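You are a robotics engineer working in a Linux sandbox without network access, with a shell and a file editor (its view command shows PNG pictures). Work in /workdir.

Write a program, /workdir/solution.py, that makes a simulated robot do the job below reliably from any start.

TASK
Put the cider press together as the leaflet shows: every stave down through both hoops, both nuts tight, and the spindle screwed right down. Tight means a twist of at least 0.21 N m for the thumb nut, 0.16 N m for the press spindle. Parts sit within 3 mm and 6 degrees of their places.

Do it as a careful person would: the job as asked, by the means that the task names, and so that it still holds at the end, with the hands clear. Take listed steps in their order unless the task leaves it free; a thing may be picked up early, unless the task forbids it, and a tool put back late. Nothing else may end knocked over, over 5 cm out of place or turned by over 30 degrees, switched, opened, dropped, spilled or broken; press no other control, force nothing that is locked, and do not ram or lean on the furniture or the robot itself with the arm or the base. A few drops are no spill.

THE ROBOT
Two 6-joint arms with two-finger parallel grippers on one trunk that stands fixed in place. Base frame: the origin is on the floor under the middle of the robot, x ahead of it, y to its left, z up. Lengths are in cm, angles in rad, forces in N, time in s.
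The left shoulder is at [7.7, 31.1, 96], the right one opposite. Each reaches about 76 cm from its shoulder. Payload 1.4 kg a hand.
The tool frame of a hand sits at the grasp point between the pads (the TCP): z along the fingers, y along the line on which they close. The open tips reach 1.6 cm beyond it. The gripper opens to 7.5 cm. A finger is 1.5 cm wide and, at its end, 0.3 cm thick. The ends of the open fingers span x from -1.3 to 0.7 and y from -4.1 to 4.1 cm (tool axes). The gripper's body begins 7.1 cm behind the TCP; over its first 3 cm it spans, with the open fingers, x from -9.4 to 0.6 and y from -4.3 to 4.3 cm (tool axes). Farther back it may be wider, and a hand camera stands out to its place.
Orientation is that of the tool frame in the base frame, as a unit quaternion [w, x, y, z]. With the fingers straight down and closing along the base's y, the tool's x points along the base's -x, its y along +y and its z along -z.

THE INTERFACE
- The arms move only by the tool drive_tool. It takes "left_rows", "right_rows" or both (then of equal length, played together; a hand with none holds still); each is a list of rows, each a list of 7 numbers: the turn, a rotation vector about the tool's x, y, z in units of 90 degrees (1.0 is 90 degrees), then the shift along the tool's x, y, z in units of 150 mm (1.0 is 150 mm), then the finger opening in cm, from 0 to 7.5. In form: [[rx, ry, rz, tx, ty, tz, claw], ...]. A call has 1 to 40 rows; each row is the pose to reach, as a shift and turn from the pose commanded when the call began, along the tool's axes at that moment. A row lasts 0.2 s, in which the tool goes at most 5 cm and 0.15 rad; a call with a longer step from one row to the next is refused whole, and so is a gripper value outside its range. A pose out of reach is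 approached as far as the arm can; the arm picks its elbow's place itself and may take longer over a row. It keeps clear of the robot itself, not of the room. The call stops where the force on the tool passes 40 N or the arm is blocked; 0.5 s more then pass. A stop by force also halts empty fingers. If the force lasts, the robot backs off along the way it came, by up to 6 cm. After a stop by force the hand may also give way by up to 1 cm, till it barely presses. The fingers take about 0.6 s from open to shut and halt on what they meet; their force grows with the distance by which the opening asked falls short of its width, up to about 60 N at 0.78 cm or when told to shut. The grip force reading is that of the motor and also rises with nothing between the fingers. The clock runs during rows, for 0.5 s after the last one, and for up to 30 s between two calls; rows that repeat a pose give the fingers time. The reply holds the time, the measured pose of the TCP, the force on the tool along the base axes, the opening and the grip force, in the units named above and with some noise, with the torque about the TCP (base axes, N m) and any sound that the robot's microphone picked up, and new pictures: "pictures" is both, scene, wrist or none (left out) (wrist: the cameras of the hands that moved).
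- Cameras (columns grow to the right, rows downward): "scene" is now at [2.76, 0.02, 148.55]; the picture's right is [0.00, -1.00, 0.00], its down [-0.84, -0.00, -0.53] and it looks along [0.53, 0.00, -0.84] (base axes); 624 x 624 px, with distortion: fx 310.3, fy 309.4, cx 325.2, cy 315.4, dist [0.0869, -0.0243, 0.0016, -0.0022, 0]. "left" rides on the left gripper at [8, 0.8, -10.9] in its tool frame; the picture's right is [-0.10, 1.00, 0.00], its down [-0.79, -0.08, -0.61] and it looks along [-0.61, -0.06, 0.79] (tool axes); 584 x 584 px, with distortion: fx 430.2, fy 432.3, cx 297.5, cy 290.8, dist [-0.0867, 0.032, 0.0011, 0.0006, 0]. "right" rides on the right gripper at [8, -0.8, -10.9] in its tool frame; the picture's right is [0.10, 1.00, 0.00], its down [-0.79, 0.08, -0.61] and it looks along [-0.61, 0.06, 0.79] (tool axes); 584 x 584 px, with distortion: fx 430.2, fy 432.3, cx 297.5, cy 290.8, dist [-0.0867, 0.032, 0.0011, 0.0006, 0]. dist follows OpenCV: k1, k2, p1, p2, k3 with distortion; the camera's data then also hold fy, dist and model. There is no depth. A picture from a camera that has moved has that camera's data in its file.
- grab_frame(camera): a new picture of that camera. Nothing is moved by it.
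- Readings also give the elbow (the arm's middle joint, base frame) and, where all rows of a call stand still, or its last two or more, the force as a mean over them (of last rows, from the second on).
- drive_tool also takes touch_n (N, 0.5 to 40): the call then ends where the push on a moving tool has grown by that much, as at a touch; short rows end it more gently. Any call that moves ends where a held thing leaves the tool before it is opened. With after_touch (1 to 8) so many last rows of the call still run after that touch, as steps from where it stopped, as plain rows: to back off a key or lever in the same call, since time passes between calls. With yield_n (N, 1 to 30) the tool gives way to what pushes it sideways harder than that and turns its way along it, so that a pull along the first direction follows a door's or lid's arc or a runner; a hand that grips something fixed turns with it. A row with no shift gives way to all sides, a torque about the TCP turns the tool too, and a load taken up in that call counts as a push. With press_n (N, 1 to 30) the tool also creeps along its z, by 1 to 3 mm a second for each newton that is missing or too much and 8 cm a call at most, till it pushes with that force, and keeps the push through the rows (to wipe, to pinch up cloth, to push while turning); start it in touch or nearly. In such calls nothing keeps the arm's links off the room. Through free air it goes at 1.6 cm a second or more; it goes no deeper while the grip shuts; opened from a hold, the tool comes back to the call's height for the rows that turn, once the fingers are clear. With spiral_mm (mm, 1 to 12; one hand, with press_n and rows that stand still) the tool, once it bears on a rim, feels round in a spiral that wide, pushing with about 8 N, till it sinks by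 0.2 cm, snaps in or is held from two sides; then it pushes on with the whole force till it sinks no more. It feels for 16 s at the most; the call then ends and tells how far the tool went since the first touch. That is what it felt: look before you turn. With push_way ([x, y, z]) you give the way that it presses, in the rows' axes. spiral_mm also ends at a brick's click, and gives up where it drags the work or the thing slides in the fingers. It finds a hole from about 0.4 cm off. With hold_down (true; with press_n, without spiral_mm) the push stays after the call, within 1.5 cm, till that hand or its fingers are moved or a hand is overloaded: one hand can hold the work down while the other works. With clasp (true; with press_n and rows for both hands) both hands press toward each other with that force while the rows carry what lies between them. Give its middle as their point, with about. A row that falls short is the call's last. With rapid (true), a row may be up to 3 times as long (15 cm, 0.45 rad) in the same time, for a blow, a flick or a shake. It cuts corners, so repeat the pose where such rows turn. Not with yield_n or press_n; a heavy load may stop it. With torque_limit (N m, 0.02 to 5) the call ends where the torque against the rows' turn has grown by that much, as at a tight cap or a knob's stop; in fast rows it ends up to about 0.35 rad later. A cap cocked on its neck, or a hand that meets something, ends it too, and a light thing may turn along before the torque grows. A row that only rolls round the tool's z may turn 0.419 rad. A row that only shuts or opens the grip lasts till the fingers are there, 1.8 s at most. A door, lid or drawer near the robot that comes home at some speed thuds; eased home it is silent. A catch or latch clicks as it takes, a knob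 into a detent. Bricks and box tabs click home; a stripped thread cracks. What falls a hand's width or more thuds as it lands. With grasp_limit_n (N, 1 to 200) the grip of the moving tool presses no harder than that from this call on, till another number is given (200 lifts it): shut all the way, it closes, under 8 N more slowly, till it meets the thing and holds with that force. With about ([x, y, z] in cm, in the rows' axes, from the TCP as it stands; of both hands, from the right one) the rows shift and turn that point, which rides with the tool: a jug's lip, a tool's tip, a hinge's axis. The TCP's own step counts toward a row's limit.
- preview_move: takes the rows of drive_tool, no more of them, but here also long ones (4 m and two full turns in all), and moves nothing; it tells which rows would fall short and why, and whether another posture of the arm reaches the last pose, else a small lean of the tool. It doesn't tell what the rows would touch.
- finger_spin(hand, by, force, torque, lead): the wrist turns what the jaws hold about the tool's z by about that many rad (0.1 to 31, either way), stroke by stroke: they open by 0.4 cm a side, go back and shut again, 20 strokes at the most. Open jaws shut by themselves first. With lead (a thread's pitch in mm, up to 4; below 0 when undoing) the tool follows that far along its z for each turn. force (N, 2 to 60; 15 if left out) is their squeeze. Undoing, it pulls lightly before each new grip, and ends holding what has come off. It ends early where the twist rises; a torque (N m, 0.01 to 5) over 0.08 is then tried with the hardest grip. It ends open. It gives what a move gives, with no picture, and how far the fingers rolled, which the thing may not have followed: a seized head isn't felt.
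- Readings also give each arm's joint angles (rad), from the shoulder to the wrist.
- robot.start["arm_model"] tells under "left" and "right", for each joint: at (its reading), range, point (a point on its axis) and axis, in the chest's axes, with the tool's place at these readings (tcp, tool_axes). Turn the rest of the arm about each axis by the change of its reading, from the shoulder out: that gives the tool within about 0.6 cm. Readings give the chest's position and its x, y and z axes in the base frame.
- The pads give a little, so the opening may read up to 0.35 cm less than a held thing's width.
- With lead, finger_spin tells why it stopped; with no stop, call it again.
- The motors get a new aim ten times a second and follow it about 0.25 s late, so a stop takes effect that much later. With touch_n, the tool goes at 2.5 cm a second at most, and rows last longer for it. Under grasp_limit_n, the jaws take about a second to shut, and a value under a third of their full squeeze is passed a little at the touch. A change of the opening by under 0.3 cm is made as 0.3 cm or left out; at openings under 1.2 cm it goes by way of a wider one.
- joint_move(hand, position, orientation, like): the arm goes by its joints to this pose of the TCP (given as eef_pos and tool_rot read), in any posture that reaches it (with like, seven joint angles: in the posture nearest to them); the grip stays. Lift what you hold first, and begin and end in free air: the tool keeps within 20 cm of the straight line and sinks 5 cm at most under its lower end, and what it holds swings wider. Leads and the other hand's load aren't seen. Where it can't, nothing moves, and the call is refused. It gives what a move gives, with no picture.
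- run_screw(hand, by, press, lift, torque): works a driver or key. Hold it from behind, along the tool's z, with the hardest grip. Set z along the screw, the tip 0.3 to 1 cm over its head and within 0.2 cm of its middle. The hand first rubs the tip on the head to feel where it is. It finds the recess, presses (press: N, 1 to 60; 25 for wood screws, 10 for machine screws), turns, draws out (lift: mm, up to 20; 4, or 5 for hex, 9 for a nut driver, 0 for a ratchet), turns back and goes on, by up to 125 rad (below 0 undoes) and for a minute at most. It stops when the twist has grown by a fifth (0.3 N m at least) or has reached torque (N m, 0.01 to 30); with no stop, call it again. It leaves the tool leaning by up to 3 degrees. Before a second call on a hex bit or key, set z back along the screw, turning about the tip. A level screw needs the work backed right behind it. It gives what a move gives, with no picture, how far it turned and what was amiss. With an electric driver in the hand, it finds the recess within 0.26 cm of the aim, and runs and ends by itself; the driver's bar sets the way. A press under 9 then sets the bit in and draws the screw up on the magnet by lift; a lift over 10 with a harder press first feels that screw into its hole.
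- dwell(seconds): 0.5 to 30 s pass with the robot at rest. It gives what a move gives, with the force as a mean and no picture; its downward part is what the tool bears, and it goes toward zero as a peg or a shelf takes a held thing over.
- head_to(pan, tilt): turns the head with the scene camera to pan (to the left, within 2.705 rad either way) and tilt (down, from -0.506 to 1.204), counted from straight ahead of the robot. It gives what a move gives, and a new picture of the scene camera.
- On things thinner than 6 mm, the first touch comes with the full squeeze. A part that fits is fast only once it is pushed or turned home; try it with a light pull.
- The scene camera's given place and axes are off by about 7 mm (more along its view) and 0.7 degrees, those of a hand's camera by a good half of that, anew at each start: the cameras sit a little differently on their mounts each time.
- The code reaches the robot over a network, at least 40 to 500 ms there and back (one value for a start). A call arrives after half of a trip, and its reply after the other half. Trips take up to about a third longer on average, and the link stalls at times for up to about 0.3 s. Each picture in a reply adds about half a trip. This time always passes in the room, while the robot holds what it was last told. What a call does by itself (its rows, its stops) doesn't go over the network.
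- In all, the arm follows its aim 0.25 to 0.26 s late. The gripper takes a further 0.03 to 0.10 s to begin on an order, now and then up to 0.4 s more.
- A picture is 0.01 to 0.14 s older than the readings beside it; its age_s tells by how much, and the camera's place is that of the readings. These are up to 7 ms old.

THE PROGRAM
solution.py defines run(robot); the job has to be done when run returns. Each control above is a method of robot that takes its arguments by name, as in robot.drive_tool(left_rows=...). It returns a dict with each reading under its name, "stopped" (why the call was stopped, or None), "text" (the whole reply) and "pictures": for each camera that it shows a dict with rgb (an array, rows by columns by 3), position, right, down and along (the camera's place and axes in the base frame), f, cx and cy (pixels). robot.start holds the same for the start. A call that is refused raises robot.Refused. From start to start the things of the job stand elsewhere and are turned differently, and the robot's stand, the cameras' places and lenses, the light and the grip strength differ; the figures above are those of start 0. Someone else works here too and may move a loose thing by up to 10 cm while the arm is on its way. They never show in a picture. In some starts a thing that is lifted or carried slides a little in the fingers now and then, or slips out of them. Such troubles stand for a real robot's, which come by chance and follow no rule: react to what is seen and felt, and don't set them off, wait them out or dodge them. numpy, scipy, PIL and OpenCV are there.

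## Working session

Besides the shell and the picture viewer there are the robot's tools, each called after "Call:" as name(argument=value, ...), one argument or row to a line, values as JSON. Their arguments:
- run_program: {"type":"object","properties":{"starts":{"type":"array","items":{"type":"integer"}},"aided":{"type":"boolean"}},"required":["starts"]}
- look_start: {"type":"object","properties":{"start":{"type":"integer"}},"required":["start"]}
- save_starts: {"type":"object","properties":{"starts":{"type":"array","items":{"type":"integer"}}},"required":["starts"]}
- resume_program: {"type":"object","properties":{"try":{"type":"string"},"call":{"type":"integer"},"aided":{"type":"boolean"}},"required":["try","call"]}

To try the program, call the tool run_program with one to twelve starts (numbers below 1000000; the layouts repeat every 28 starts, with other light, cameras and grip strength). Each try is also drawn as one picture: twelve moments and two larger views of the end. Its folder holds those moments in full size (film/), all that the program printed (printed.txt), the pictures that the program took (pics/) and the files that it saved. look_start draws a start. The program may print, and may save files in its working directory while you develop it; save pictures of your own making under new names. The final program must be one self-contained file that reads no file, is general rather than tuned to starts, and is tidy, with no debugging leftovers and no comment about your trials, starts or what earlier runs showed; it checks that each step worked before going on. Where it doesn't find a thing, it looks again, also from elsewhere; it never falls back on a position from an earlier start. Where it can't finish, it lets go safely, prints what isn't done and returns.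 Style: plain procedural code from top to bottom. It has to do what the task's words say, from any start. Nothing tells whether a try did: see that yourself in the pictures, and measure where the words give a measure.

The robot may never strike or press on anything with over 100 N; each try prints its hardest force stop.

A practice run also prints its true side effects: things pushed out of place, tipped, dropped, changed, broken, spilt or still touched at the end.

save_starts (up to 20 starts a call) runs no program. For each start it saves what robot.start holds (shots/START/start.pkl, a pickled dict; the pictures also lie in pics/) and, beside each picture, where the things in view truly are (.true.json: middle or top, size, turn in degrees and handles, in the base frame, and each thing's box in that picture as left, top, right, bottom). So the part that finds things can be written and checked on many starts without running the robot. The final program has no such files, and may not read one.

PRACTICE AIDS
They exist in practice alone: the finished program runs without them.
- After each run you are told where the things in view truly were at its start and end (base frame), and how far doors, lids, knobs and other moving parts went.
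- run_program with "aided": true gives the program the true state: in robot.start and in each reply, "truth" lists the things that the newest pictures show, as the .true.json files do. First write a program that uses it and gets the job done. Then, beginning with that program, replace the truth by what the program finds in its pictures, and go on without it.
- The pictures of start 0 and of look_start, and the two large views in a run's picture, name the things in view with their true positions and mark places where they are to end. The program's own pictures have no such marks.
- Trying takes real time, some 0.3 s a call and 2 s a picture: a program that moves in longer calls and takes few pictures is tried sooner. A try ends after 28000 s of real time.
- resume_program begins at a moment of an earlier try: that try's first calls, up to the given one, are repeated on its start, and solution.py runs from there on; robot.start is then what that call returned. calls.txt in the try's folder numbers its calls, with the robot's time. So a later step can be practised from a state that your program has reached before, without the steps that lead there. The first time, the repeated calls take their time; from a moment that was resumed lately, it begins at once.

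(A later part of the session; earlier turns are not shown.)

```bash
cd /workdir; cat p/07_plan.py p/07b_look.py
```

```text
# ---------------------------------------------------------------- choosing grips

ALL_ROUND = np.arange(0, 360, 15)
TILTS = np.r_[-60:45:7.5, 45:70:2.5, 75:121:7.5]
ANY_TILTS, FAR_TILTS = np.arange(-180, 180, 7.5), np.arange(48, 76, 2)
FLATS = 36, 72, 108, 144, 216, 252, 288, 324


def joined(*sets):
    return [np.concatenate(a) for a in zip(*sets)]


def grips(spots, tilts=TILTS, depth=1.):
    """Tool poses in a thing's frame, with the widths gripped and a cost, for spots (point, headings, width, cost)."""
    found = []
    for point, headings, across, cost in spots:
        towards, tilt = grid(np.radians(headings), np.radians(tilts))
        found.append((backed(pose(leaning(towards, tilt), point), depth), np.full(len(tilt), across),
                      cost + .25 * np.clip(tilt - .35, -1.5, 1.5) ** 2))
    return joined(*found)


def face_grips(aside, depth, cost):
    """Grips on the two faces of the spindle's knob."""
    towards, roll = grid(np.radians(np.arange(0, 360, 3)), [-np.pi / 2, np.pi / 2])
    T = backed(pose(leaning(towards, np.pi / 2) @ turn(UP, roll), (SHAFT + .78) * UP), depth) @ pose(p=aside * EX)
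    return T, np.full(len(T), 1.56), np.full(len(T), cost)


def bush_grips():
    """Grips on the beam's low bush, with the fingertips' lower corners down on the beam."""
    towards, tilt = grid(np.radians(ALL_ROUND), np.radians(np.r_[15:45:5, 45:60:2.5]))
    R = leaning(towards, tilt)
    T = pose(R, BEAM_TOP * UP + .2 * turn(UP, towards)[:, :, 0] - R @ [.58, 0, TIPS])
    return T, np.full(len(T), 2.4), .3 + .25 * (tilt - .35) ** 2


def stave_grips(heights, tilts=TILTS):
    """Grips on a stave's faces and sides; those off its middle are for one that lies flat."""
    spots = ((0, [0, 180], 1.2, 0), (0, [90, 270], 2.3, 0), (-.35, [90], 2.3, .05), (.35, [270], 2.3, .05))
    return grips([([0, y, z], headings, across, cost + more) for z, cost in heights for y, headings, across, more in spots], tilts)


def wall_grips(angles, across, cost, high=5.35, ahead=0., tilts=TILTS):
    """Grips on the upper hoop, with one finger inside it."""
    return grips([(turn(UP, np.radians(a)) @ [across / 2 + 4.04, s * ahead, high], [a + s * 90], across, cost)
                  for a in angles for s in (-1, 1)], tilts)


GRIPS = dict(
    hoop=wall_grips(FLATS, 1.98, 0),
    stave=stave_grips(((8.3, .02), (7.6, 0))),
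    plunger=grips([([0, 0, z], ALL_ROUND, 2.38, cost) for z, cost in ((8.7, 0), (7.6, .02))]),
    sleeve=grips([([0, 0, z], ALL_ROUND, 1.96, cost) for z, cost in ((3.7, 0), (2.4, .03), (4.9, .08))]),
    beam=grips([([x, 0, 1.08], [0, 180], 3.2, .04 * abs(x)) for x in (0, -3, 3)]),
    nut=grips([([0, 0, 1.08], ALL_ROUND, 3., 0)]),
    spindle=joined(grips([([0, 0, SHAFT + .5], ALL_ROUND, 2 * KNOB, 0)]), face_grips(0, 2.55, .3)))
# Further grips, too slight for fitting a part but good enough for moving it about the table.
ANY_GRIPS = dict(
    GRIPS,
    hoop=joined(GRIPS['hoop'], wall_grips(range(18, 360, 36), 2.3, .3), wall_grips(FLATS, 1.98, .15, 5.65, .6, FAR_TILTS)),
    sleeve=joined(GRIPS['sleeve'], grips([([0, 0, 5.15], ALL_ROUND, 1.96, .2)], FAR_TILTS, 1.25)),
    stave=joined(GRIPS['stave'], stave_grips(((6, .05), (4.5, .05)), ANY_TILTS)),
    beam=joined(GRIPS['beam'], bush_grips()),
    nut=joined(GRIPS['nut'], grips([([0, 0, z], ALL_ROUND, 3., .1) for z in (1.08, .65)], ANY_TILTS),
               grips([([0, 0, 1.25], ALL_ROUND, 3., .2)], FAR_TILTS, 1.2)),
    spindle=joined(GRIPS['spindle'], face_grips(-1.3, 2.1, .4), face_grips(1.3, 2.1, .4),
                   grips([([0, 0, z], ALL_ROUND, across, cost) for z, across, cost in ((4.8, 1.1, .1), (3, 1.1, .2), (1.1, .94, .3))],
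                         np.arange(22.5, 165, 7.5), .8)))
TURNED_OVER = {kind: pose(turn(EX, np.pi), height * UP) for kind, height in dict(stave=9, sleeve=5.6).items()}
# How far above its seat a part clears the press, and how far above it the close fit begins.
CLEAR = dict(hoop=9.4, stave=9., plunger=9., sleeve=8.8, beam=3.2, nut=1.4, spindle=3.6)
ENTRY = dict(CLEAR, stave=6.2, plunger=6.2)
# How far above its seat a threaded part meets its thread.
THREAD_TOP = dict(nut=.72, spindle=1.4)
# The heights above its seat at which a part may be let go. The beam slides down by itself: in the grip it would tip and jam.
DROPS = dict({kind: (0.,) for kind in CLEAR}, stave=(0., .6, 1.2, 1.8), beam=(1.9,), **{kind: (z,) for kind, z in THREAD_TOP.items()})
APPROACH, JAW_GAP, LIGHT_GRIP = 6., 1.3, 16
# Holes into which a fingertip can hook.
HOLES = dict(beam=[[0, 0, BUSH_TOP]], hoop=SLOT * turn(UP, np.arange(10) * np.pi / 5)[:, 0])


def alike(kind, T):
    """The poses in which a part is just as it is at T."""
    poses = T @ pose(turn(UP, np.radians(ALL_ROUND if kind in ROUND else [0, 180])))
    return np.concatenate([poses, poses @ TURNED_OVER[kind]]) if kind in TURNED_OVER else poses


def upright(T):
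    return T[2, 2] > .95


def lift_for(thing):
    """How far a part has to be lifted to come free."""
    if thing['on'] and base_of(thing)['kind'] == 'pan':
        return CLEAR[thing['kind']] + 1
    return 4. if thing['on'] else 2.


def pick_ease(hand, thing, start, tools, across, room):
    """How well a hand takes a thing at start with each of the tool poses; below 0 it cannot.

    The more often a thing has been tried, the less room the fingers ask for.
    """
    way = np.array([tools, backed(tools, APPROACH / 3), backed(tools, APPROACH), raised(tools, lift_for(thing))])
    worth = np.minimum(ease(hand, way).min(0) - .04, .25)
    good = np.flatnonzero(worth > 0)
    gap = clearance(hand, way[:3, good], across[good] + JAW_GAP, room).min(0, initial=9)
    worth[good] = np.where(gap > max(.17 - .1 * thing['tries'], -.1), (worth[good] + .2 * np.clip(gap, 0, .5)) * (1 - .5 * np.abs(tools[good, 2, 1])), -1)
    return worth


def best_pick(thing, skip=()):
    """How well a part can be taken at best, were some things not there, and the balls that the arm then fills."""
    grip, across, _ = ANY_GRIPS[thing['kind']]
    worth = np.array([pick_ease(hand, thing, thing['T'], thing['T'] @ grip, across, obstacles(skip)) for hand in HANDS])
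    h, g = np.unravel_index(worth.argmax(), worth.shape)
    return worth[h, g], arm_balls(HANDS[h], thing['T'] @ grip[g], across[g])


def pick_options(thing, start, choice):
    """For each hand: the grips with which it can take a thing from start, their widths, and how good they are."""
    kind, options = thing['kind'], []
    grip, across, cost = choice[kind]
    if kind in TURNED_OVER and not upright(start):
        grip, across, cost = joined(choice[kind], (TURNED_OVER[kind] @ grip, across, cost))
    cost = cost + RANDOM.uniform(0, .15 * thing['tries'], len(cost)) + .1 * thing['tries']
    room = prism_set([(BULK[kind], start)] + standing([thing]))
    for hand in HANDS:
        taking = pick_ease(hand, thing, start, start @ grip, across, room)
        options += [(hand, grip[taking > 0], across[taking > 0], (taking - cost)[taking > 0])] * int((taking > 0).any())
    return options


def best_put(thing, options, goals, rise=2.5, drops=(0.,)):
    """The best of the options for taking a thing and lowering it by rise to one of the goals, or None.

    Where the hand cannot go all the way down, it may let go at the least of the heights drops that it gets to.
    """
    room, best = obstacles([thing]), None
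    for hand, grip, across, taking in options:
        g, k = grid(np.arange(len(grip)), np.arange(len(goals)))
        put = goals[k] @ grip[g]
        near = slack(inverse(hand, raised(put, rise))) > -.1
        g, k, put = g[near], k[near], put[near]
        room_left = ease(hand, np.array([put, raised(put, rise + 1.5)])).min(0) - .04
        worth = np.where(room_left > 0, taking[g] + np.minimum(room_left, .25) * 1.5, -9)
        worth[carried(put, BALLS[hand][-1:, :3])[:, 0, 2] < TABLE + BALLS[hand][-1, 3] - drops[-1]] = -9
        order = np.argsort(-worth)[:min(np.sum(worth > -9), 400)]
        for some in np.array_split(order, len(order) // 25 + 1):
            if not len(some) or best and worth[some[0]] + .2 < best['worth']:
                break
            heights = np.r_[drops, np.linspace(drops[-1], rise, 5)[1:]]
            gap = clearance(hand, raised(put[some], heights[:, None]), across[g[some]] + .7, room)
            gap = np.minimum.accumulate(gap[::-1])[::-1][:len(drops)]
            total = np.where(gap > .17, worth[some] + .25 * np.minimum(gap, .8) - .12 * np.array(drops)[:, None], -9)
            d, j = np.unravel_index(total.argmax(), total.shape)
            if total[d, j] > (best['worth'] if best else -9):
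                i = some[j]
                best = dict(worth=total[d, j], hand=hand, grip=grip[g[i]], across=across[g[i]], goal=goals[k[i]], drop=drops[d])
    return best


def seat_pose(seat):
    return seat['on']['T'] @ seat['T']


def seat_plan(thing, seat, start):
    kind = thing['kind']
    return best_put(thing, pick_options(thing, start, GRIPS), alike(kind, seat_pose(seat)), CLEAR[kind], DROPS[kind])


def from_arms(points):
    """The level distance of points from the nearer shoulder."""
    return norm(points[..., None, :2] - [SHOULDER[hand][:2] for hand in HANDS]).min(-1)


def free_places(thing, way, count):
    """Poses in which a part can rest on the table in one way, within reach and clear of all else; the better ones tend to come first."""
    T, half = NOW['table']
    spots = carried(T, RANDOM.uniform(-1, 1, (40000, 3)) * np.r_[half, 0])
    spots = spots[(np.abs(from_arms(spots) - 46) < 18) & (gaps(spots + UP, 0., obstacles([thing])) > 2.5)]
    poses = resting(thing['kind'], way, spots, RANDOM.uniform(0, 2 * np.pi, len(spots)))
    points = carried(poses, SKIN[thing['kind']])
    room = np.minimum(gaps(points, 0., obstacles([thing]), 6.), inland(points)).min(1)
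    worth = room - .5 * np.maximum(from_arms(spots) - 56, 0) + 2 * RANDOM.gumbel(size=len(room))
    return poses[room > 1.5][np.argsort(-worth[room > 1.5])[:count]]


def relay_plan(thing, onward, ways):
    """The best move of a part to rest on the table in one of some ways, or None.

    onward(pose) gives the plan, if any, by which the part would go on from there.
    """
    options, plans = pick_options(thing, thing['T'], ANY_GRIPS), []
    for way in ways if options else []:
        for T in free_places(thing, way, 250):
            if (plan := best_put(thing, options, alike(thing['kind'], T))) and (after := onward(T)):
                plans.append(dict(plan, worth=min(plan['worth'], after['worth'])))
            if len(plans) == 20:
                break
        if plans:
            break
    return max(plans, key=lambda plan: plan['worth'], default=None)


def raising_plan(thing, start):
    """The best way to stand a part up where it lies, or None."""
    spot = carried(start, [MODEL[thing['kind']]['middle']])[0]
    return best_put(thing, pick_options(thing, start, ANY_GRIPS), pose(turn(UP, np.radians(ALL_ROUND)), [*spot[:2], TABLE]))


def lasso_plan(hoop, thing, options):
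    """A plan, out of some options, for taking the hoop frame and lowering it round a far part, with the way for pulling that in."""
    size, room = np.ptp(carried(thing['T'], SKIN[thing['kind']]), axis=0), obstacles([hoop, thing])
    for option in options:
        inward = unit((SHOULDER[option[0]] - pivot(thing)) * [1, 1, 0])
        centre = pivot(thing) * [1, 1, 0] + inward * (3.3 - size[:2].max() / 2) + (TABLE + .3) * UP
        goals = pose(turn(UP, np.radians(np.arange(0, 360, 6))), centre)
        for far, aside in zip(*grid([9, 6], [0, -.35, .35, -.7, .7])) if best_put(hoop, [option], goals, size[2] + .5) else []:
            way = far * turn(UP, aside) @ inward
            passed = shifted(goals, np.multiply.outer([[0], [.5], [1]], way))
            plan = best_put(hoop, [option], goals[gaps(carried(passed, SKIN['hoop']), 0., room).min((0, 2)) > .8], size[2] + .5)
            if plan and clearance(option[0], shifted(plan['goal'] @ plan['grip'], np.outer([.3, .6, 1], way)), 2., room).min() > .8:
                return dict(plan, way=way, rise=size[2] + 1.5)
    return None


def hook_plan(thing):
    """The best hand, pose over a hole of a far part, and way for drawing that part nearer, or None."""
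    kind, room, plans = thing['kind'], obstacles([thing]), []
    top = carried(thing['T'], MODEL[kind]['points'])[:, 2].max()
    for hand in HANDS:
        for hole in carried(thing['T'], HOLES[kind]) if kind in HOLES else []:
            towards, tilt, roll = grid(heading(hole - SHOULDER[hand]) + np.linspace(-.6, .6, 7), np.arange(.6, 1.2, .05), [-.8, 0, .8])
            R, ways = leaning(towards, tilt) @ turn(UP, roll), -7 * turn(UP, towards)[:, :, 0]
            corner = np.c_[-np.sign(R[:, 2, :2].round(3)) * [.58, .3], np.full(len(R), TIPS)]
            tools = pose(R, [*hole[:2], top] - np.einsum('nij,nj->ni', R, corner))
            poses = np.array([raised(tools, 2.), tools, shifted(tools, ways / 2), shifted(tools, ways)])
            drawn_to = carried(thing['T'], SKIN[kind]) + ways[:, None]
            worth = np.min([ease(hand, poses).min(0) - .04, (clearance(hand, poses, 0., room).min(0) - .6) / 3,
                            gaps(drawn_to, 0., room).min(1) - .5], 0)
            plans.append(dict(worth=worth.max(), hand=hand, over=inv(thing['T']) @ tools[worth.argmax()], way=ways[worth.argmax()]))
    return max((plan for plan in plans if plan['worth'] > 0), key=lambda plan: plan['worth'], default=None)


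# ---------------------------------------------------------------- looking round

def lookouts(hand, point, distances):
    """Tool poses from which a hand's camera sees a point, just below the fingertips."""
    towards, tilt, far = grid(heading(point - SHOULDER[hand]) + np.linspace(-1.6, 1.6, 13), np.arange(.1, 1.25, .22), distances)
    R = leaning(towards, tilt)
    return pose(R, point - far[:, None] * (R @ [-.31, 0, .95]) - R @ MOUNT[hand][:3, 3])


def shown(hand, T, points, bodies):
    """The share of some points that a hand's camera sees past bodies, with the tool at T."""
    C = T @ MOUNT[hand]
    xy = flat(C, points)
    depth = cast(stage(C, bodies + hand_bodies(hand, T)), xy)[0]
    return np.mean((depth > (points - C[:3, 3]) @ C[:3, 2] - .5) & (np.abs(xy) < .6).all(1))


def look_at(points, distances, hands=HANDS, unlike=()):
    """Takes a picture of some points from well above the table, with the empty hand that sees them best, or returns None.

    It is taken from another side than the pictures unlike.
    """
    centre, room, bodies, options = points.mean(0), obstacles(), bodies_of(others_than([])), []
    for hand in hands:
        poses = lookouts(hand, centre, distances)
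        poses = poses[ease(hand, poses) > .08]
        balls, radii = arm_balls(hand, poses, 7.5)
        poses = poses[((balls[..., 2] - radii).min(-1) > TABLE + 13) & (clearance(hand, poses, 7.5, room) > 2.9)]
        sight = centre - (poses @ MOUNT[hand])[:, :3, 3]
        worth = -.02 * norm(sight) - np.abs(unit(sight)[:, 2] + .75) + RANDOM.uniform(0, .3, len(poses))
        for cam in unlike:
            worth += 1.5 * np.minimum(norm(unit(sight) - unit(centre - cam['T'][:3, 3])), .7)
        options += [(worth[i] + shown(hand, poses[i], points, bodies), hand, poses[i]) for i in np.argsort(-worth)[:15] if not held(hand)]
    for _, hand, T in sorted(options, key=lambda option: -option[0])[:4]:
        if travel(hand, T, 7.5):
            return review(snap(hand))
    return None


def watch(hand, points, way):
    """Brings a hand to where its camera sees points from another side than the other hand, which will take the poses way."""
    centre, worker = points.mean(0), OTHER[hand]
    poses = np.concatenate([tool(hand)[None], lookouts(hand, centre, [21, 26, 32])])
    sight = centre - (poses @ MOUNT[hand])[:, :3, 3]
    theirs = unit(centre - (way[0] @ MOUNT[worker])[:3, 3])
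    worth = np.minimum(norm(np.cross(unit(sight), theirs)), .9) - .015 * norm(sight) - .8 * np.abs(unit(sight)[:, 2] + .55)
    worth[0] += .2
    good = np.flatnonzero(ease(hand, poses) > .06)
    good = good[clearance(hand, poses[good], width(hand), obstacles(), partner=as_partner(worker, way)) > 2]
    good = good[np.argsort(-worth[good])[:25]]
    bodies = hand_bodies(worker, way[0])
    seen = np.array([shown(hand, poses[i], points, bodies) for i in good])
    for i in good[seen > .3][np.argsort(-(worth[good] + seen)[seen > .3])[:3]]:
        if i == 0 or travel(hand, poses[i], ask=False):
            return True
    return False


def around(point, size):
    return point + np.r_[np.eye(3), -np.eye(3)] * size


def scan(towards):
    """Turns the head, and returns its picture."""
    reply = NOW['robot'].head_to(pan=float(np.clip(towards, -2, 2)), tilt=.95)
    take_readings(reply)
    return camera('scene', reply['pictures']['scene'])


def inspect(point, distances):
    """Searches a place from two sides for what is lost."""
    cams = []
    for _ in range(2):
        cams += filter(None, [look_at(around(point, [8, 8, 0]), distances, unlike=cams)])
    for thing in lost_things() if cams else []:
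        spot(thing, cams, True)


def sift(cam, any_way):
    """Searches a picture for what is lost. A part that may have fallen is then made sure of from two more sides."""
    for thing in lost_things() if cam else []:
        if thing['lost'] and spot(thing, [cam], any_way) and any_way and thing['kind'] in MASS:
            lose(thing)
            inspect(pivot(thing), [28, 35, 43])


def search(any_way=True):
    """Looks for what is lost: where it was, then with the head, then with the hands all over the table."""
    T, half = NOW['table']
    for distances in ([30, 38], [24, 34, 46]):
        for thing in lost_things():
            if thing['was'] and thing['lost'] and any_way:
                inspect(pivot(thing), distances)
            elif thing['was'] and thing['lost']:
                sift(look_at(around(pivot(thing), [8, 8, 0]), distances), False)
    for aside in (0, -.6, .6):
        if lost_things():
            park()
            sift(review(scan(heading(T[:3, 3]) + aside)), any_way)
    spots = carried(T, np.transpose(grid([-.75, -.25, .25], np.linspace(-1.1, 1.1, 8), [0])) * np.r_[half, 0])
    for point in sorted(spots, key=from_arms):
        if lost_things():
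            sift(look_at(around(point, [8, 8, 0]), [34, 42, 50]), any_way)
    if any(thing['kind'] in MASS or thing['kind'] in ('pan', 'rack') for thing in lost_things()):
        raise RuntimeError('I cannot find the ' + ', '.join(thing['kind'] for thing in lost_things()))


def survey():
    """Finds the table and everything on it, and learns on the way how the arms and cameras are off."""
    for kind in ('leaflet', 'pan', 'rack'):
        new_thing(kind)
    for x, y in zip(*grid(np.arange(-2, 3) * 4.6, [-2.6, 2.6])):
        new_thing('stave', pose(p=[x, y, .6]), of_kind('rack')[0])
    for kind in ('hoop', 'beam', 'plunger', 'block', 'spindle', 'sleeve', 'sleeve', 'nut', 'nut'):
        new_thing(kind)
    park()
    for towards in (0, 1, -1):
        if NOW['table'] is None:
            map_table(scan(towards))
    if NOW['table'] is None:
        raise RuntimeError('I cannot find the table')
    for aside in (.7, -.7, 0):
        cam = scan(heading(NOW['table'][0][:3, 3]) + aside)
        map_table(cam)
    sift(cam, False)
    for hand in HANDS:
        start, cams = MOUNT[hand], []
        for towards in heading(NOW['table'][0][:3, 3] - SHOULDER[hand]) + SIDE[hand] * np.array([.35, -.15, .85, 1.35]):
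            T = pose(leaning(towards, .4), SHOULDER[hand] + turn(UP, towards)[:, 0] * 30 + UP * 10)
            travel(hand, T, 7.5)
            cams.append(snap(hand))
            fit_mount(cams, start)
            sift(review(cams[-1]), False)
            if len(cams) % 2 == 0:
                map_table(scan(heading(NOW['table'][0][:3, 3]) + .7 * SIDE[hand]))
    for _ in range(2):
        search(False)
        for thing in others_than([]):
            if not thing['checked'] and not thing['on'] and thing['kind'] != 'leaflet':
                sift(look_at(around(pivot(thing), [4, 4, 0]), [28, 36, 44]), False)
    search(False)
```

```bash
cd /workdir; cat p/08_work.py p/09_screw.py
```

```text
# ---------------------------------------------------------------- taking and fitting parts

def relook(cams, thing, least=.33):
    """Looks at a standing thing again, allowing for ever more that it has moved. If it is not there, it counts as lost."""
    base = base_of(thing)
    for shift, angle, astray, worth in ((.08, .005, 0, least), (.8, .1, 0, .33), (.08, .005, base is not thing, .42)):
        if see_anew(cams, [(base, spread(shift, angle, 0, 0)), (thing, astray * spread(.6, .1))], [([thing], worth), (with_riders(base), .33)]):
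            return True
    lose(thing if fits(with_riders(base), .3) else base)
    return False


def grasp(thing, plan):
    """Grips a thing where it stands, and tells whether that worked."""
    hand, grip = plan['hand'], plan['grip']
    planned, openings = thing['T'], np.minimum(plan['across'] + np.arange(JAW_GAP, 3, .25), 7.5)
    way = np.array([[backed(planned @ grip, back)] * len(openings) for back in (0, 1, 2, 4, APPROACH)])
    opening = openings[(np.minimum(clearance(hand, way, openings, obstacles()), 1.2).mean(0) + .02 * openings).argmax()]
    if not travel(hand, way[-1, 0], opening, then=way[:1, 0]):
        return False
    for back, step in ((3., 1.), (0., .6)):
        # A stave stands out little against the others in the rack.
        if not relook([snap(hand)], thing, .18 if base_of(thing)['kind'] == 'rack' else .33):
            return False
        moved = twist_to(planned, thing['T'])
        if norm(moved[:3]) > .6 or norm(moved[3:]) > .1:
            return False
        goal = thing['T'] @ grip
        if stopped := glide(hand, backed(goal, back), step):
            break
    trace('at grip', thing['kind'], twist_to(goal, tool(hand)), NOW['reply'][hand + '_wrist_force'])
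    if not stopped:
        set_jaws(hand, 0., grasp_limit_n=200)
    trace('width', width(hand), plan['across'], opening, NOW['reply'][hand + '_grip_force'])
    if stopped or abs(width(hand) + .1 - plan['across']) > .45:
        set_jaws(hand, opening)
        withdraw(hand)
        doubt(base_of(thing), spread(.5, .05, 0, 0))
        lose(thing)
        return False
    return True


def take(thing, plan):
    """Grips a part and lifts it. Tells whether that worked."""
    if not grasp(thing, plan):
        return False
    hand, grip = plan['hand'], plan['grip']
    lift, off = lift_for(thing), twist_to(np.eye(4), inv(tool(hand)) @ thing['T'] @ grip) * [1, 0, 1, 0, 1, 0]
    settle_thing(thing, twisted(np.eye(4), off) @ inv(grip), spread(.12, .025), hand=hand)
    thing.update(seat=None, across=width(hand) + .1)
    set_load(hand, MASS[thing['kind']])
    glide(hand, raised(aimed(hand), lift), 1.)
    return True


def let_go(hand, T, cov, on=None):
    """Opens the hand, believing its load to come to rest at T, and draws back."""
    thing, opening = held(hand), width(hand) + .8
    set_jaws(hand, opening)
    settle_thing(thing, T, cov, on)
    set_load(hand, 0.)
    withdraw(hand)


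def misfit(thing, seat):
    """How far a part is from its seat: sideways (at its fitting points), in height, and in tilt."""
    D = inv(seat_pose(seat)) @ where(thing)
    points = np.array([[-ROD, 0, 0], [ROD, 0, 0]]) if thing['kind'] in ('hoop', 'beam') else np.zeros((1, 3))
    D = D @ TURNED_OVER[thing['kind']] if D[2, 2] < 0 and thing['kind'] in TURNED_OVER else D
    there = carried(D, points)
    return norm(there[:, None, :2] - points[:, :2]).min(1).max(), there[:, 2].max(), np.arccos(min(D[2, 2], 1))


def see_held(hand, eyes, at_press):
    """Measures where a hand's load is, against the press or against whatever else shows. Tells whether it was seen."""
    thing, pan, cams = held(hand), of_kind('pan')[0], [snap(eye) for eye in eyes]
    for slip, angle, shift in ((.08, .015, .03), (.6, .15, .5), (1.2, .4, .1), (.3, .1, 1.5)):
        doubts = [(thing, np.diag([slip, .03, slip, angle / 3, angle, angle / 3]) ** 2), (pan, spread(shift, shift / 10, 0, 0) * at_press)]
        if see_anew(cams, doubts, [([thing], .33)] + [(press(), .33)] * at_press, [] if at_press else others_than([])):
            return True
    if at_press and not fits(press(), .33):
        lose(pan)
    return False


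def feasible(hand, poses):
    """Tells whether a hand can take poses and open a little there."""
    return ease(hand, poses).min(0) > 0 and clearance(hand, poses, width(hand) + .6, obstacles()).min(0) > -.05


def fit_in(thing, plan, seat):
    """Lowers a held part to its seat, checking by sight that it goes in. Tells whether it is there, still held."""
    hand, kind = plan['hand'], thing['kind']
    way_round, entry = inv(seat_pose(seat)) @ plan['goal'], ENTRY[kind]

    def above(height):
        return raised(seat_pose(seat) @ way_round, height) @ inv(thing['T'])

    heights = np.array([entry + 1, CLEAR[kind] + 1.5, entry / 2, plan['drop']])
    way = above(heights)
    if not travel(hand, way[1], then=way):
        return False
    mouths = [[-ROD, 0, 0], [ROD, 0, 0]] if kind in ('hoop', 'beam') else [[0, 0, 0]]
    marks = carried(raised(seat_pose(seat), entry + 5.6 * (kind == 'hoop')), mouths)
    eyes = [hand] + [OTHER[hand]] * watch(OTHER[hand], np.vstack([around(mark, 1) for mark in marks]), way)
    if not see_held(hand, eyes, True):
        return False
    for _ in range(5):
        if not feasible(hand, above(heights)):
            trace('not feasible', kind)
            return False
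        glide(hand, above(entry + .7), 1.)
        if not see_held(hand, eyes, True):
            return False
        trace('over', kind, misfit(thing, seat))
        for _ in range(3):
            glide(hand, above(entry + .35), .2)
            trace('near', kind, misfit(thing, seat))
            if misfit(thing, seat)[0] < .13:
                break
            glide(hand, above(entry + 1.), .4)
        depth = min(entry - plan['drop'], 1.)
        stopped = glide(hand, above(entry - min(depth + .15, 1.)), .15)
        trace('felt', kind, misfit(thing, seat), NOW['reply'][hand + '_wrist_force'])
        COV[AT[hand][WANDER], AT[hand][WANDER]] += np.repeat([.2, .006], 3) ** 2
        seen = see_held(hand, eyes, True)
        trace('in', kind, misfit(thing, seat), seen)
        if seen and not stopped and misfit(thing, seat)[1] < entry - .55 * depth:
            stopped = glide(hand, above(plan['drop'] + .1), .5)
            trace('down', kind, misfit(thing, seat), NOW['reply'][hand + '_wrist_force'])
            if not stopped and misfit(thing, seat)[1] < plan['drop'] + .55:
                return True
        glide(hand, raised(aimed(hand), entry + 1 - misfit(thing, seat)[1]), .5)
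        fade(hand, 0.)
    return False


def set_down(thing, goal):
    """Puts a held part on the table, and tells whether it has left the hand."""
    hand = thing['hand']
    if travel(hand, raised(goal, 2.5) @ inv(thing['T']), then=[goal @ inv(thing['T'])]):
        see_held(hand, [hand], False)
        if feasible(hand, raised(goal, np.array([0, 2.])) @ inv(thing['T'])):
            glide(hand, goal @ inv(thing['T']), .5)
            let_go(hand, goal, spread(.25, .04, 0, 0))
            relook([snap(hand)], thing)
    return not held(hand)


def put_aside(thing):
    """Empties a hand on to a free place on the table."""
    hand = thing['hand']
    for way in RESTS[thing['kind']]:
        goals = np.array([alike(thing['kind'], T) for T in free_places(thing, way, 150)]).reshape(-1, 4, 4)
        tools = raised(goals @ inv(thing['T']), np.array([[0], [2.5]]))
        good = np.flatnonzero(ease(hand, tools).min(0, initial=9) > .1)[:300]
        good = good[clearance(hand, tools[0, good], width(hand) + 1, obstacles()) > .3]
        for i in good[np.argsort(norm(tools[0, good, :3, 3] - tool(hand)[:3, 3]))[:3]]:
            if set_down(thing, goals[i]):
                return
    raise RuntimeError('there is no place to put the ' + thing['kind'] + ' down')


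def relay(thing, plan):
    """Moves a part to another place on the table."""
    trace('RELAY', thing['kind'], plan['hand'], plan['worth'], thing['T'][:3, 3], plan['goal'][:3, 3])
    try:
        if take(thing, plan) and not set_down(thing, plan['goal']):
            put_aside(thing)
    except InterruptedError as mishap:
        print('Looking again:', mishap)


def fetch(thing, plan):
    """Hooks a fingertip into a part that is too far away to be gripped, and draws it nearer."""
    hand, planned = plan['hand'], thing['T']
    trace('FETCH', thing['kind'], hand, plan['worth'], plan['way'])
    if travel(hand, raised(planned @ plan['over'], 2.), 1.5) and relook([snap(hand)], thing) and norm(twist_to(planned, thing['T'])[:3]) < .6:
        set_jaws(hand, 0., grasp_limit_n=LIGHT_GRIP)
        glide(hand, raised(thing['T'] @ plan['over'], -.6), .5, free=False)
        glide(hand, shifted(aimed(hand), plan['way']), .5, free=False)
        glide(hand, raised(aimed(hand), 2.5), .5)
        settle_thing(thing, shifted(thing['T'], plan['way']), spread(1., .2, 0, 0))
        set_jaws(hand, 5.)
        relook([snap(hand)], thing)


def lasso(thing):
    """Lowers the hoop frame round a small part that is too far away to be gripped, and pulls that part nearer."""
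    hoop = of_kind('hoop')[0]
    plan = lasso_plan(hoop, thing, pick_options(hoop, hoop['T'], ANY_GRIPS))
    trace('LASSO', thing['kind'], plan and (plan['hand'], plan['worth']))
    if not plan:
        possible = lasso_plan(hoop, thing, [(hand, *ANY_GRIPS['hoop'][:2], -ANY_GRIPS['hoop'][2]) for hand in HANDS])
        if plan := possible and relay_plan(hoop, lambda T: lasso_plan(hoop, thing, pick_options(hoop, T, ANY_GRIPS)), [0 * EX]):
            relay(hoop, plan)
        return
    hand, planned = plan['hand'], thing['T']
    if not take(hoop, plan):
        return
    way = raised(plan['goal'], np.array([plan['rise'], 0])) @ inv(hoop['T'])
    if travel(hand, way[0], then=way) and see_held(hand, [hand], False) and relook([snap(hand)], thing):
        goal = shifted(plan['goal'], twist_to(planned, thing['T'])[:3])
        if norm(twist_to(goal, plan['goal'])) < 1 and not glide(hand, goal @ inv(hoop['T']), .5):
            glide(hand, shifted(aimed(hand), plan['way']), .5, free=False)
            glide(hand, shifted(aimed(hand), -unit(plan['way'])), .5)
            glide(hand, raised(aimed(hand), plan['rise']), .6)
            settle_thing(thing, shifted(thing['T'], plan['way'] - .7 * unit(plan['way'])), spread(1., .01, 0))
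            relook([snap(hand)], thing)
    put_aside(hoop)


def seated(thing, seat):
    """Tells whether a part is in its seat, or on the start of its thread."""
    aside, high, tilt = misfit(thing, seat)
    return aside < .35 and high < THREAD_TOP.get(thing['kind'], 0) + .35 and tilt < .1


def seat_part(thing, plan, seat):
    """Takes a part to its seat, lets go, and looks where it has come to rest."""
    hand, kind = plan['hand'], thing['kind']
    trace('PLAN', kind, hand, plan['worth'], plan['across'], plan['drop'], np.degrees(np.arccos(-(plan['goal'] @ plan['grip'])[2, 2])))
    way_round = inv(seat_pose(seat)) @ plan['goal']
    try:
        if take(thing, plan) and fit_in(thing, plan, seat):
            let_go(hand, raised(seat_pose(seat) @ way_round, THREAD_TOP.get(kind, 0.)), spread(.08, .01, .5, .03), seat['on'])
            relook([snap(eye) for eye in HANDS], thing)
            trace('SEATED', kind, not thing['lost'] and seated(thing, seat), misfit(thing, seat))
        elif held(hand):
            put_aside(thing)
    except InterruptedError as mishap:
        print('Looking again:', mishap)


def loose_parts():
    return [thing for thing in THINGS if thing['kind'] in MASS and not thing['seat'] and base_of(thing)['kind'] != 'rack']


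def bring_nearer(loose, seats):
    """Moves one of some parts, none of which can be taken straight to a seat, or else has it looked for afresh."""
    thing = min(loose, key=lambda thing: thing['tries'])
    thing['tries'] += 1
    if thing['tries'] > 9:
        raise RuntimeError('I cannot reach to put in the ' + thing['kind'])
    ways, middle = RESTS[thing['kind']], seat_pose(seats[0])[:3, 3]
    plan = relay_plan(thing, lambda T: next(filter(None, (seat_plan(thing, seat, T) for seat in seats[:2])), None), ways)
    if not plan and not upright(thing['T']):
        plan = relay_plan(thing, lambda T: dict(worth=9) if upright(T) else raising_plan(thing, T), ways)
    if plan := plan or relay_plan(thing, lambda T: dict(worth=.6 - .02 * norm(T[:3, 3] - middle)), ways):
        relay(thing, plan)
    elif blocking := [other for other in loose_parts() if best_pick(thing)[0] < 0 < min(best_pick(thing, [other])[0], best_pick(other)[0])]:
        if plan := relay_plan(blocking[0], lambda T: dict(worth=.02 * norm(T[:3, 3] - pivot(thing))), RESTS[blocking[0]['kind']]):
            relay(blocking[0], plan)
    elif plan := hook_plan(thing):
        fetch(thing, plan)
    elif not thing['on']:
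        lose(thing)


def fill(kind, seats):
    """Puts a part of a kind into each of the seats, in their order where that can be done."""
    for _ in range(2 * len(seats) + 12):
        search()
        for seat in seats:
            for thing in of_kind(kind):
                if not thing['seat'] and seated(thing, seat) and not any(other['seat'] is seat for other in THINGS):
                    settle_thing(thing, thing['T'], spread(.06, .01), seat['on'])
                    thing['seat'] = seat
        free = [seat for seat in seats if not any(thing['seat'] is seat for thing in THINGS)]
        if not free:
            return
        loose = [thing for thing in of_kind(kind) if not thing['seat']]
        loose.sort(key=lambda thing: (base_of(thing)['kind'] == 'rack', from_arms(pivot(thing))))
        loose = [thing for thing in loose if base_of(thing)['kind'] == 'pan'] or loose[:4]
        for seat in free:
            plans = [(plan, thing) for thing in loose if (plan := seat_plan(thing, seat, thing['T']))]
            if plans:
                plan, thing = max(plans, key=lambda item: item[0]['worth'])
                seat_part(thing, plan, seat)
                thing['tries'] += 1
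                break
        else:
            bring_nearer(loose, free)
    raise RuntimeError('the ' + kind + ' does not go in')


# ---------------------------------------------------------------- screwing

# The pitch, the height and width of the wheel, the grip for tightening, and the twist to be read then, friction allowed for.
THREAD = dict(nut=dict(pitch=.125, wheel=1.08, across=3., grip=200, twist=.4),
              spindle=dict(pitch=.3, wheel=SHAFT + .6, across=2 * KNOB, grip=25, twist=.35))
WIDE_GAP = 2.5


def stroke_plan(thing):
    """The hand and lean with the longest stroke round a threaded part: the tool's axes at its middle, and half its angle."""
    thread, room, plans = THREAD[thing['kind']], obstacles([thing]), []
    centre, angles = seat_pose(thing['seat'])[:3, 3] + thread['wheel'] * UP, np.radians(np.arange(-180, 181, 5))
    for hand in HANDS:
        for tilt in np.radians(np.arange(10, 61, 10)):
            R = leaning(heading(centre - SHOULDER[hand]) + angles, tilt)
            poses = raised(backed(pose(R, centre), 1.), np.array([[0], [misfit(thing, thing['seat'])[1] + .4]]))
            good = ease(hand, poses).min(0) > .06
            good[good] = clearance(hand, poses[:, good], thread['across'] + WIDE_GAP, room).min(0, initial=9) > .2
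            q = angles_for(hand, poses[0])
            good[1:] &= np.abs(np.diff(q, axis=0)).max(1) < .2
            for i, j in np.flatnonzero(np.diff(np.r_[0, good, 0])).reshape(-1, 2) - [0, 1]:
                if j > i + 3 and ease(hand, backed(poses[1, (i + j) // 2], 4.)) > .03:
                    half = min(angles[(j - i) // 2] - angles[0], 1.75)
                    plans.append(dict(hand=hand, R=R[(i + j) // 2], half=half, worth=half - .2 * tilt + .3 * min(q[i:j, 2].min(), 1.2)))
    if not plans:
        raise RuntimeError('I cannot reach to turn the ' + thing['kind'])
    return max(plans, key=lambda plan: plan['worth'])


def gauge(hand, thing):
    """Measures how far a threaded part still is above its seat."""
    cam, pan = snap(hand), of_kind('pan')[0]
    for lift in (.12, .5):
        if see_anew([cam], [(thing, spread(.01, .002, lift)), (pan, spread(lift / 2, lift / 20, 0, 0))], [([thing], .3), (press(), .3)]):
            return misfit(thing, thing['seat'])[1]
    withdraw(hand)
    lose(thing if fits(press(), .3) else pan)
    raise InterruptedError('the ' + thing['kind'] + ' does not show where it should')


def screw(thing, tighten):
    """Runs a threaded part down to its seat, stroke by stroke, and if asked goes on till the twist shows it to be tight."""
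    kind, plan = thing['kind'], stroke_plan(thing)
    thread, hand, half = THREAD[kind], plan['hand'], plan['half']
    wide, descent = thread['across'] + WIDE_GAP, thread['pitch'] * half / np.pi
    trace('STROKES', kind, hand, np.degrees(2 * half))

    def poses(angles, heights):
        centre = seat_pose(thing['seat'])[:3, 3] + thread['wheel'] * UP
        return raised(backed(pose(turn(UP, angles) @ plan['R'], centre), 1.), heights)

    def swing(opening, angles, heights, pace, **options):
        way = paced(lambda s: poses(np.interp(s, [0, 1], angles), np.interp(s, [0, 1], heights)), 5, pace)
        NOW['opening'][hand] = opening
        return play({hand: np.concatenate([NOW['command'][hand][None], commands_for(hand, way, .4)])}, opening > 0, rapid=True, **options)

    def twist():
        return NOW['reply'][hand + '_ft_torque'][2]

    high, tight = misfit(thing, thing['seat'])[1], 0
    if not travel(hand, backed(poses(0., high + .2), 4.), wide, then=poses(np.linspace(-half, half, 7), high)):
        return False
    high = gauge(hand, thing)
    glide(hand, backed(poses(0., high + .2), 3.), 1.)
    high = gauge(hand, thing)
    glide(hand, poses(0., high + .2), .6)
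    swing(wide, [0., -half], [high + .2] * 2, .2)
    high, at = gauge(hand, thing), -half
    stiff, done = False, False
    for stroke in range(int(2 * high / descent) + 12):
        swing(wide, [at, half], [high + .2] * 2, .3)
        at = half
        if stroke % 3 == 0 or high < .12 + descent or stiff:
            high = gauge(hand, thing)
            trace('gauge', kind, high)
        down = high < .12 or stiff and high < .3
        done = down and (tight >= 2 or not tighten)
        if done:
            break
        if down:
            while at > .18 - half and tight < 2:
                swing(0., [at, at - .18], [high] * 2, .08, grasp_limit_n=thread['grip'])
                at, tight = at - .18, tight + (twist() > thread['twist'])
                trace('twist', kind, twist(), width(hand))
        else:
            push = .25 * (high > THREAD_TOP[kind] - .08)
            stopped = swing(0., [at, -half], [high - push, high - push - descent], .2, grasp_limit_n=LIGHT_GRIP)
            trace('turn', kind, twist(), width(hand), NOW['reply'][hand + '_wrist_force'])
            at, stiff = -half, twist() > .17
            if stopped or width(hand) < thread['across'] - .6:
                at = heading((tool(hand)[:3, :3] @ plan['R'].T)[:, 0])
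                break
            thing['T'], high = raised(thing['T'], -descent), high - descent
    swing(wide, [at, 0.], [high + .2] * 2, .3)
    withdraw(hand)
    return done


def screw_home(thing, tighten):
    if not thing.get('tight') and not any(screw(thing, tighten) for _ in range(3)):
        raise RuntimeError('the ' + thing['kind'] + ' does not screw down tight')
    thing['tight'] = thing.get('tight') or tighten
```

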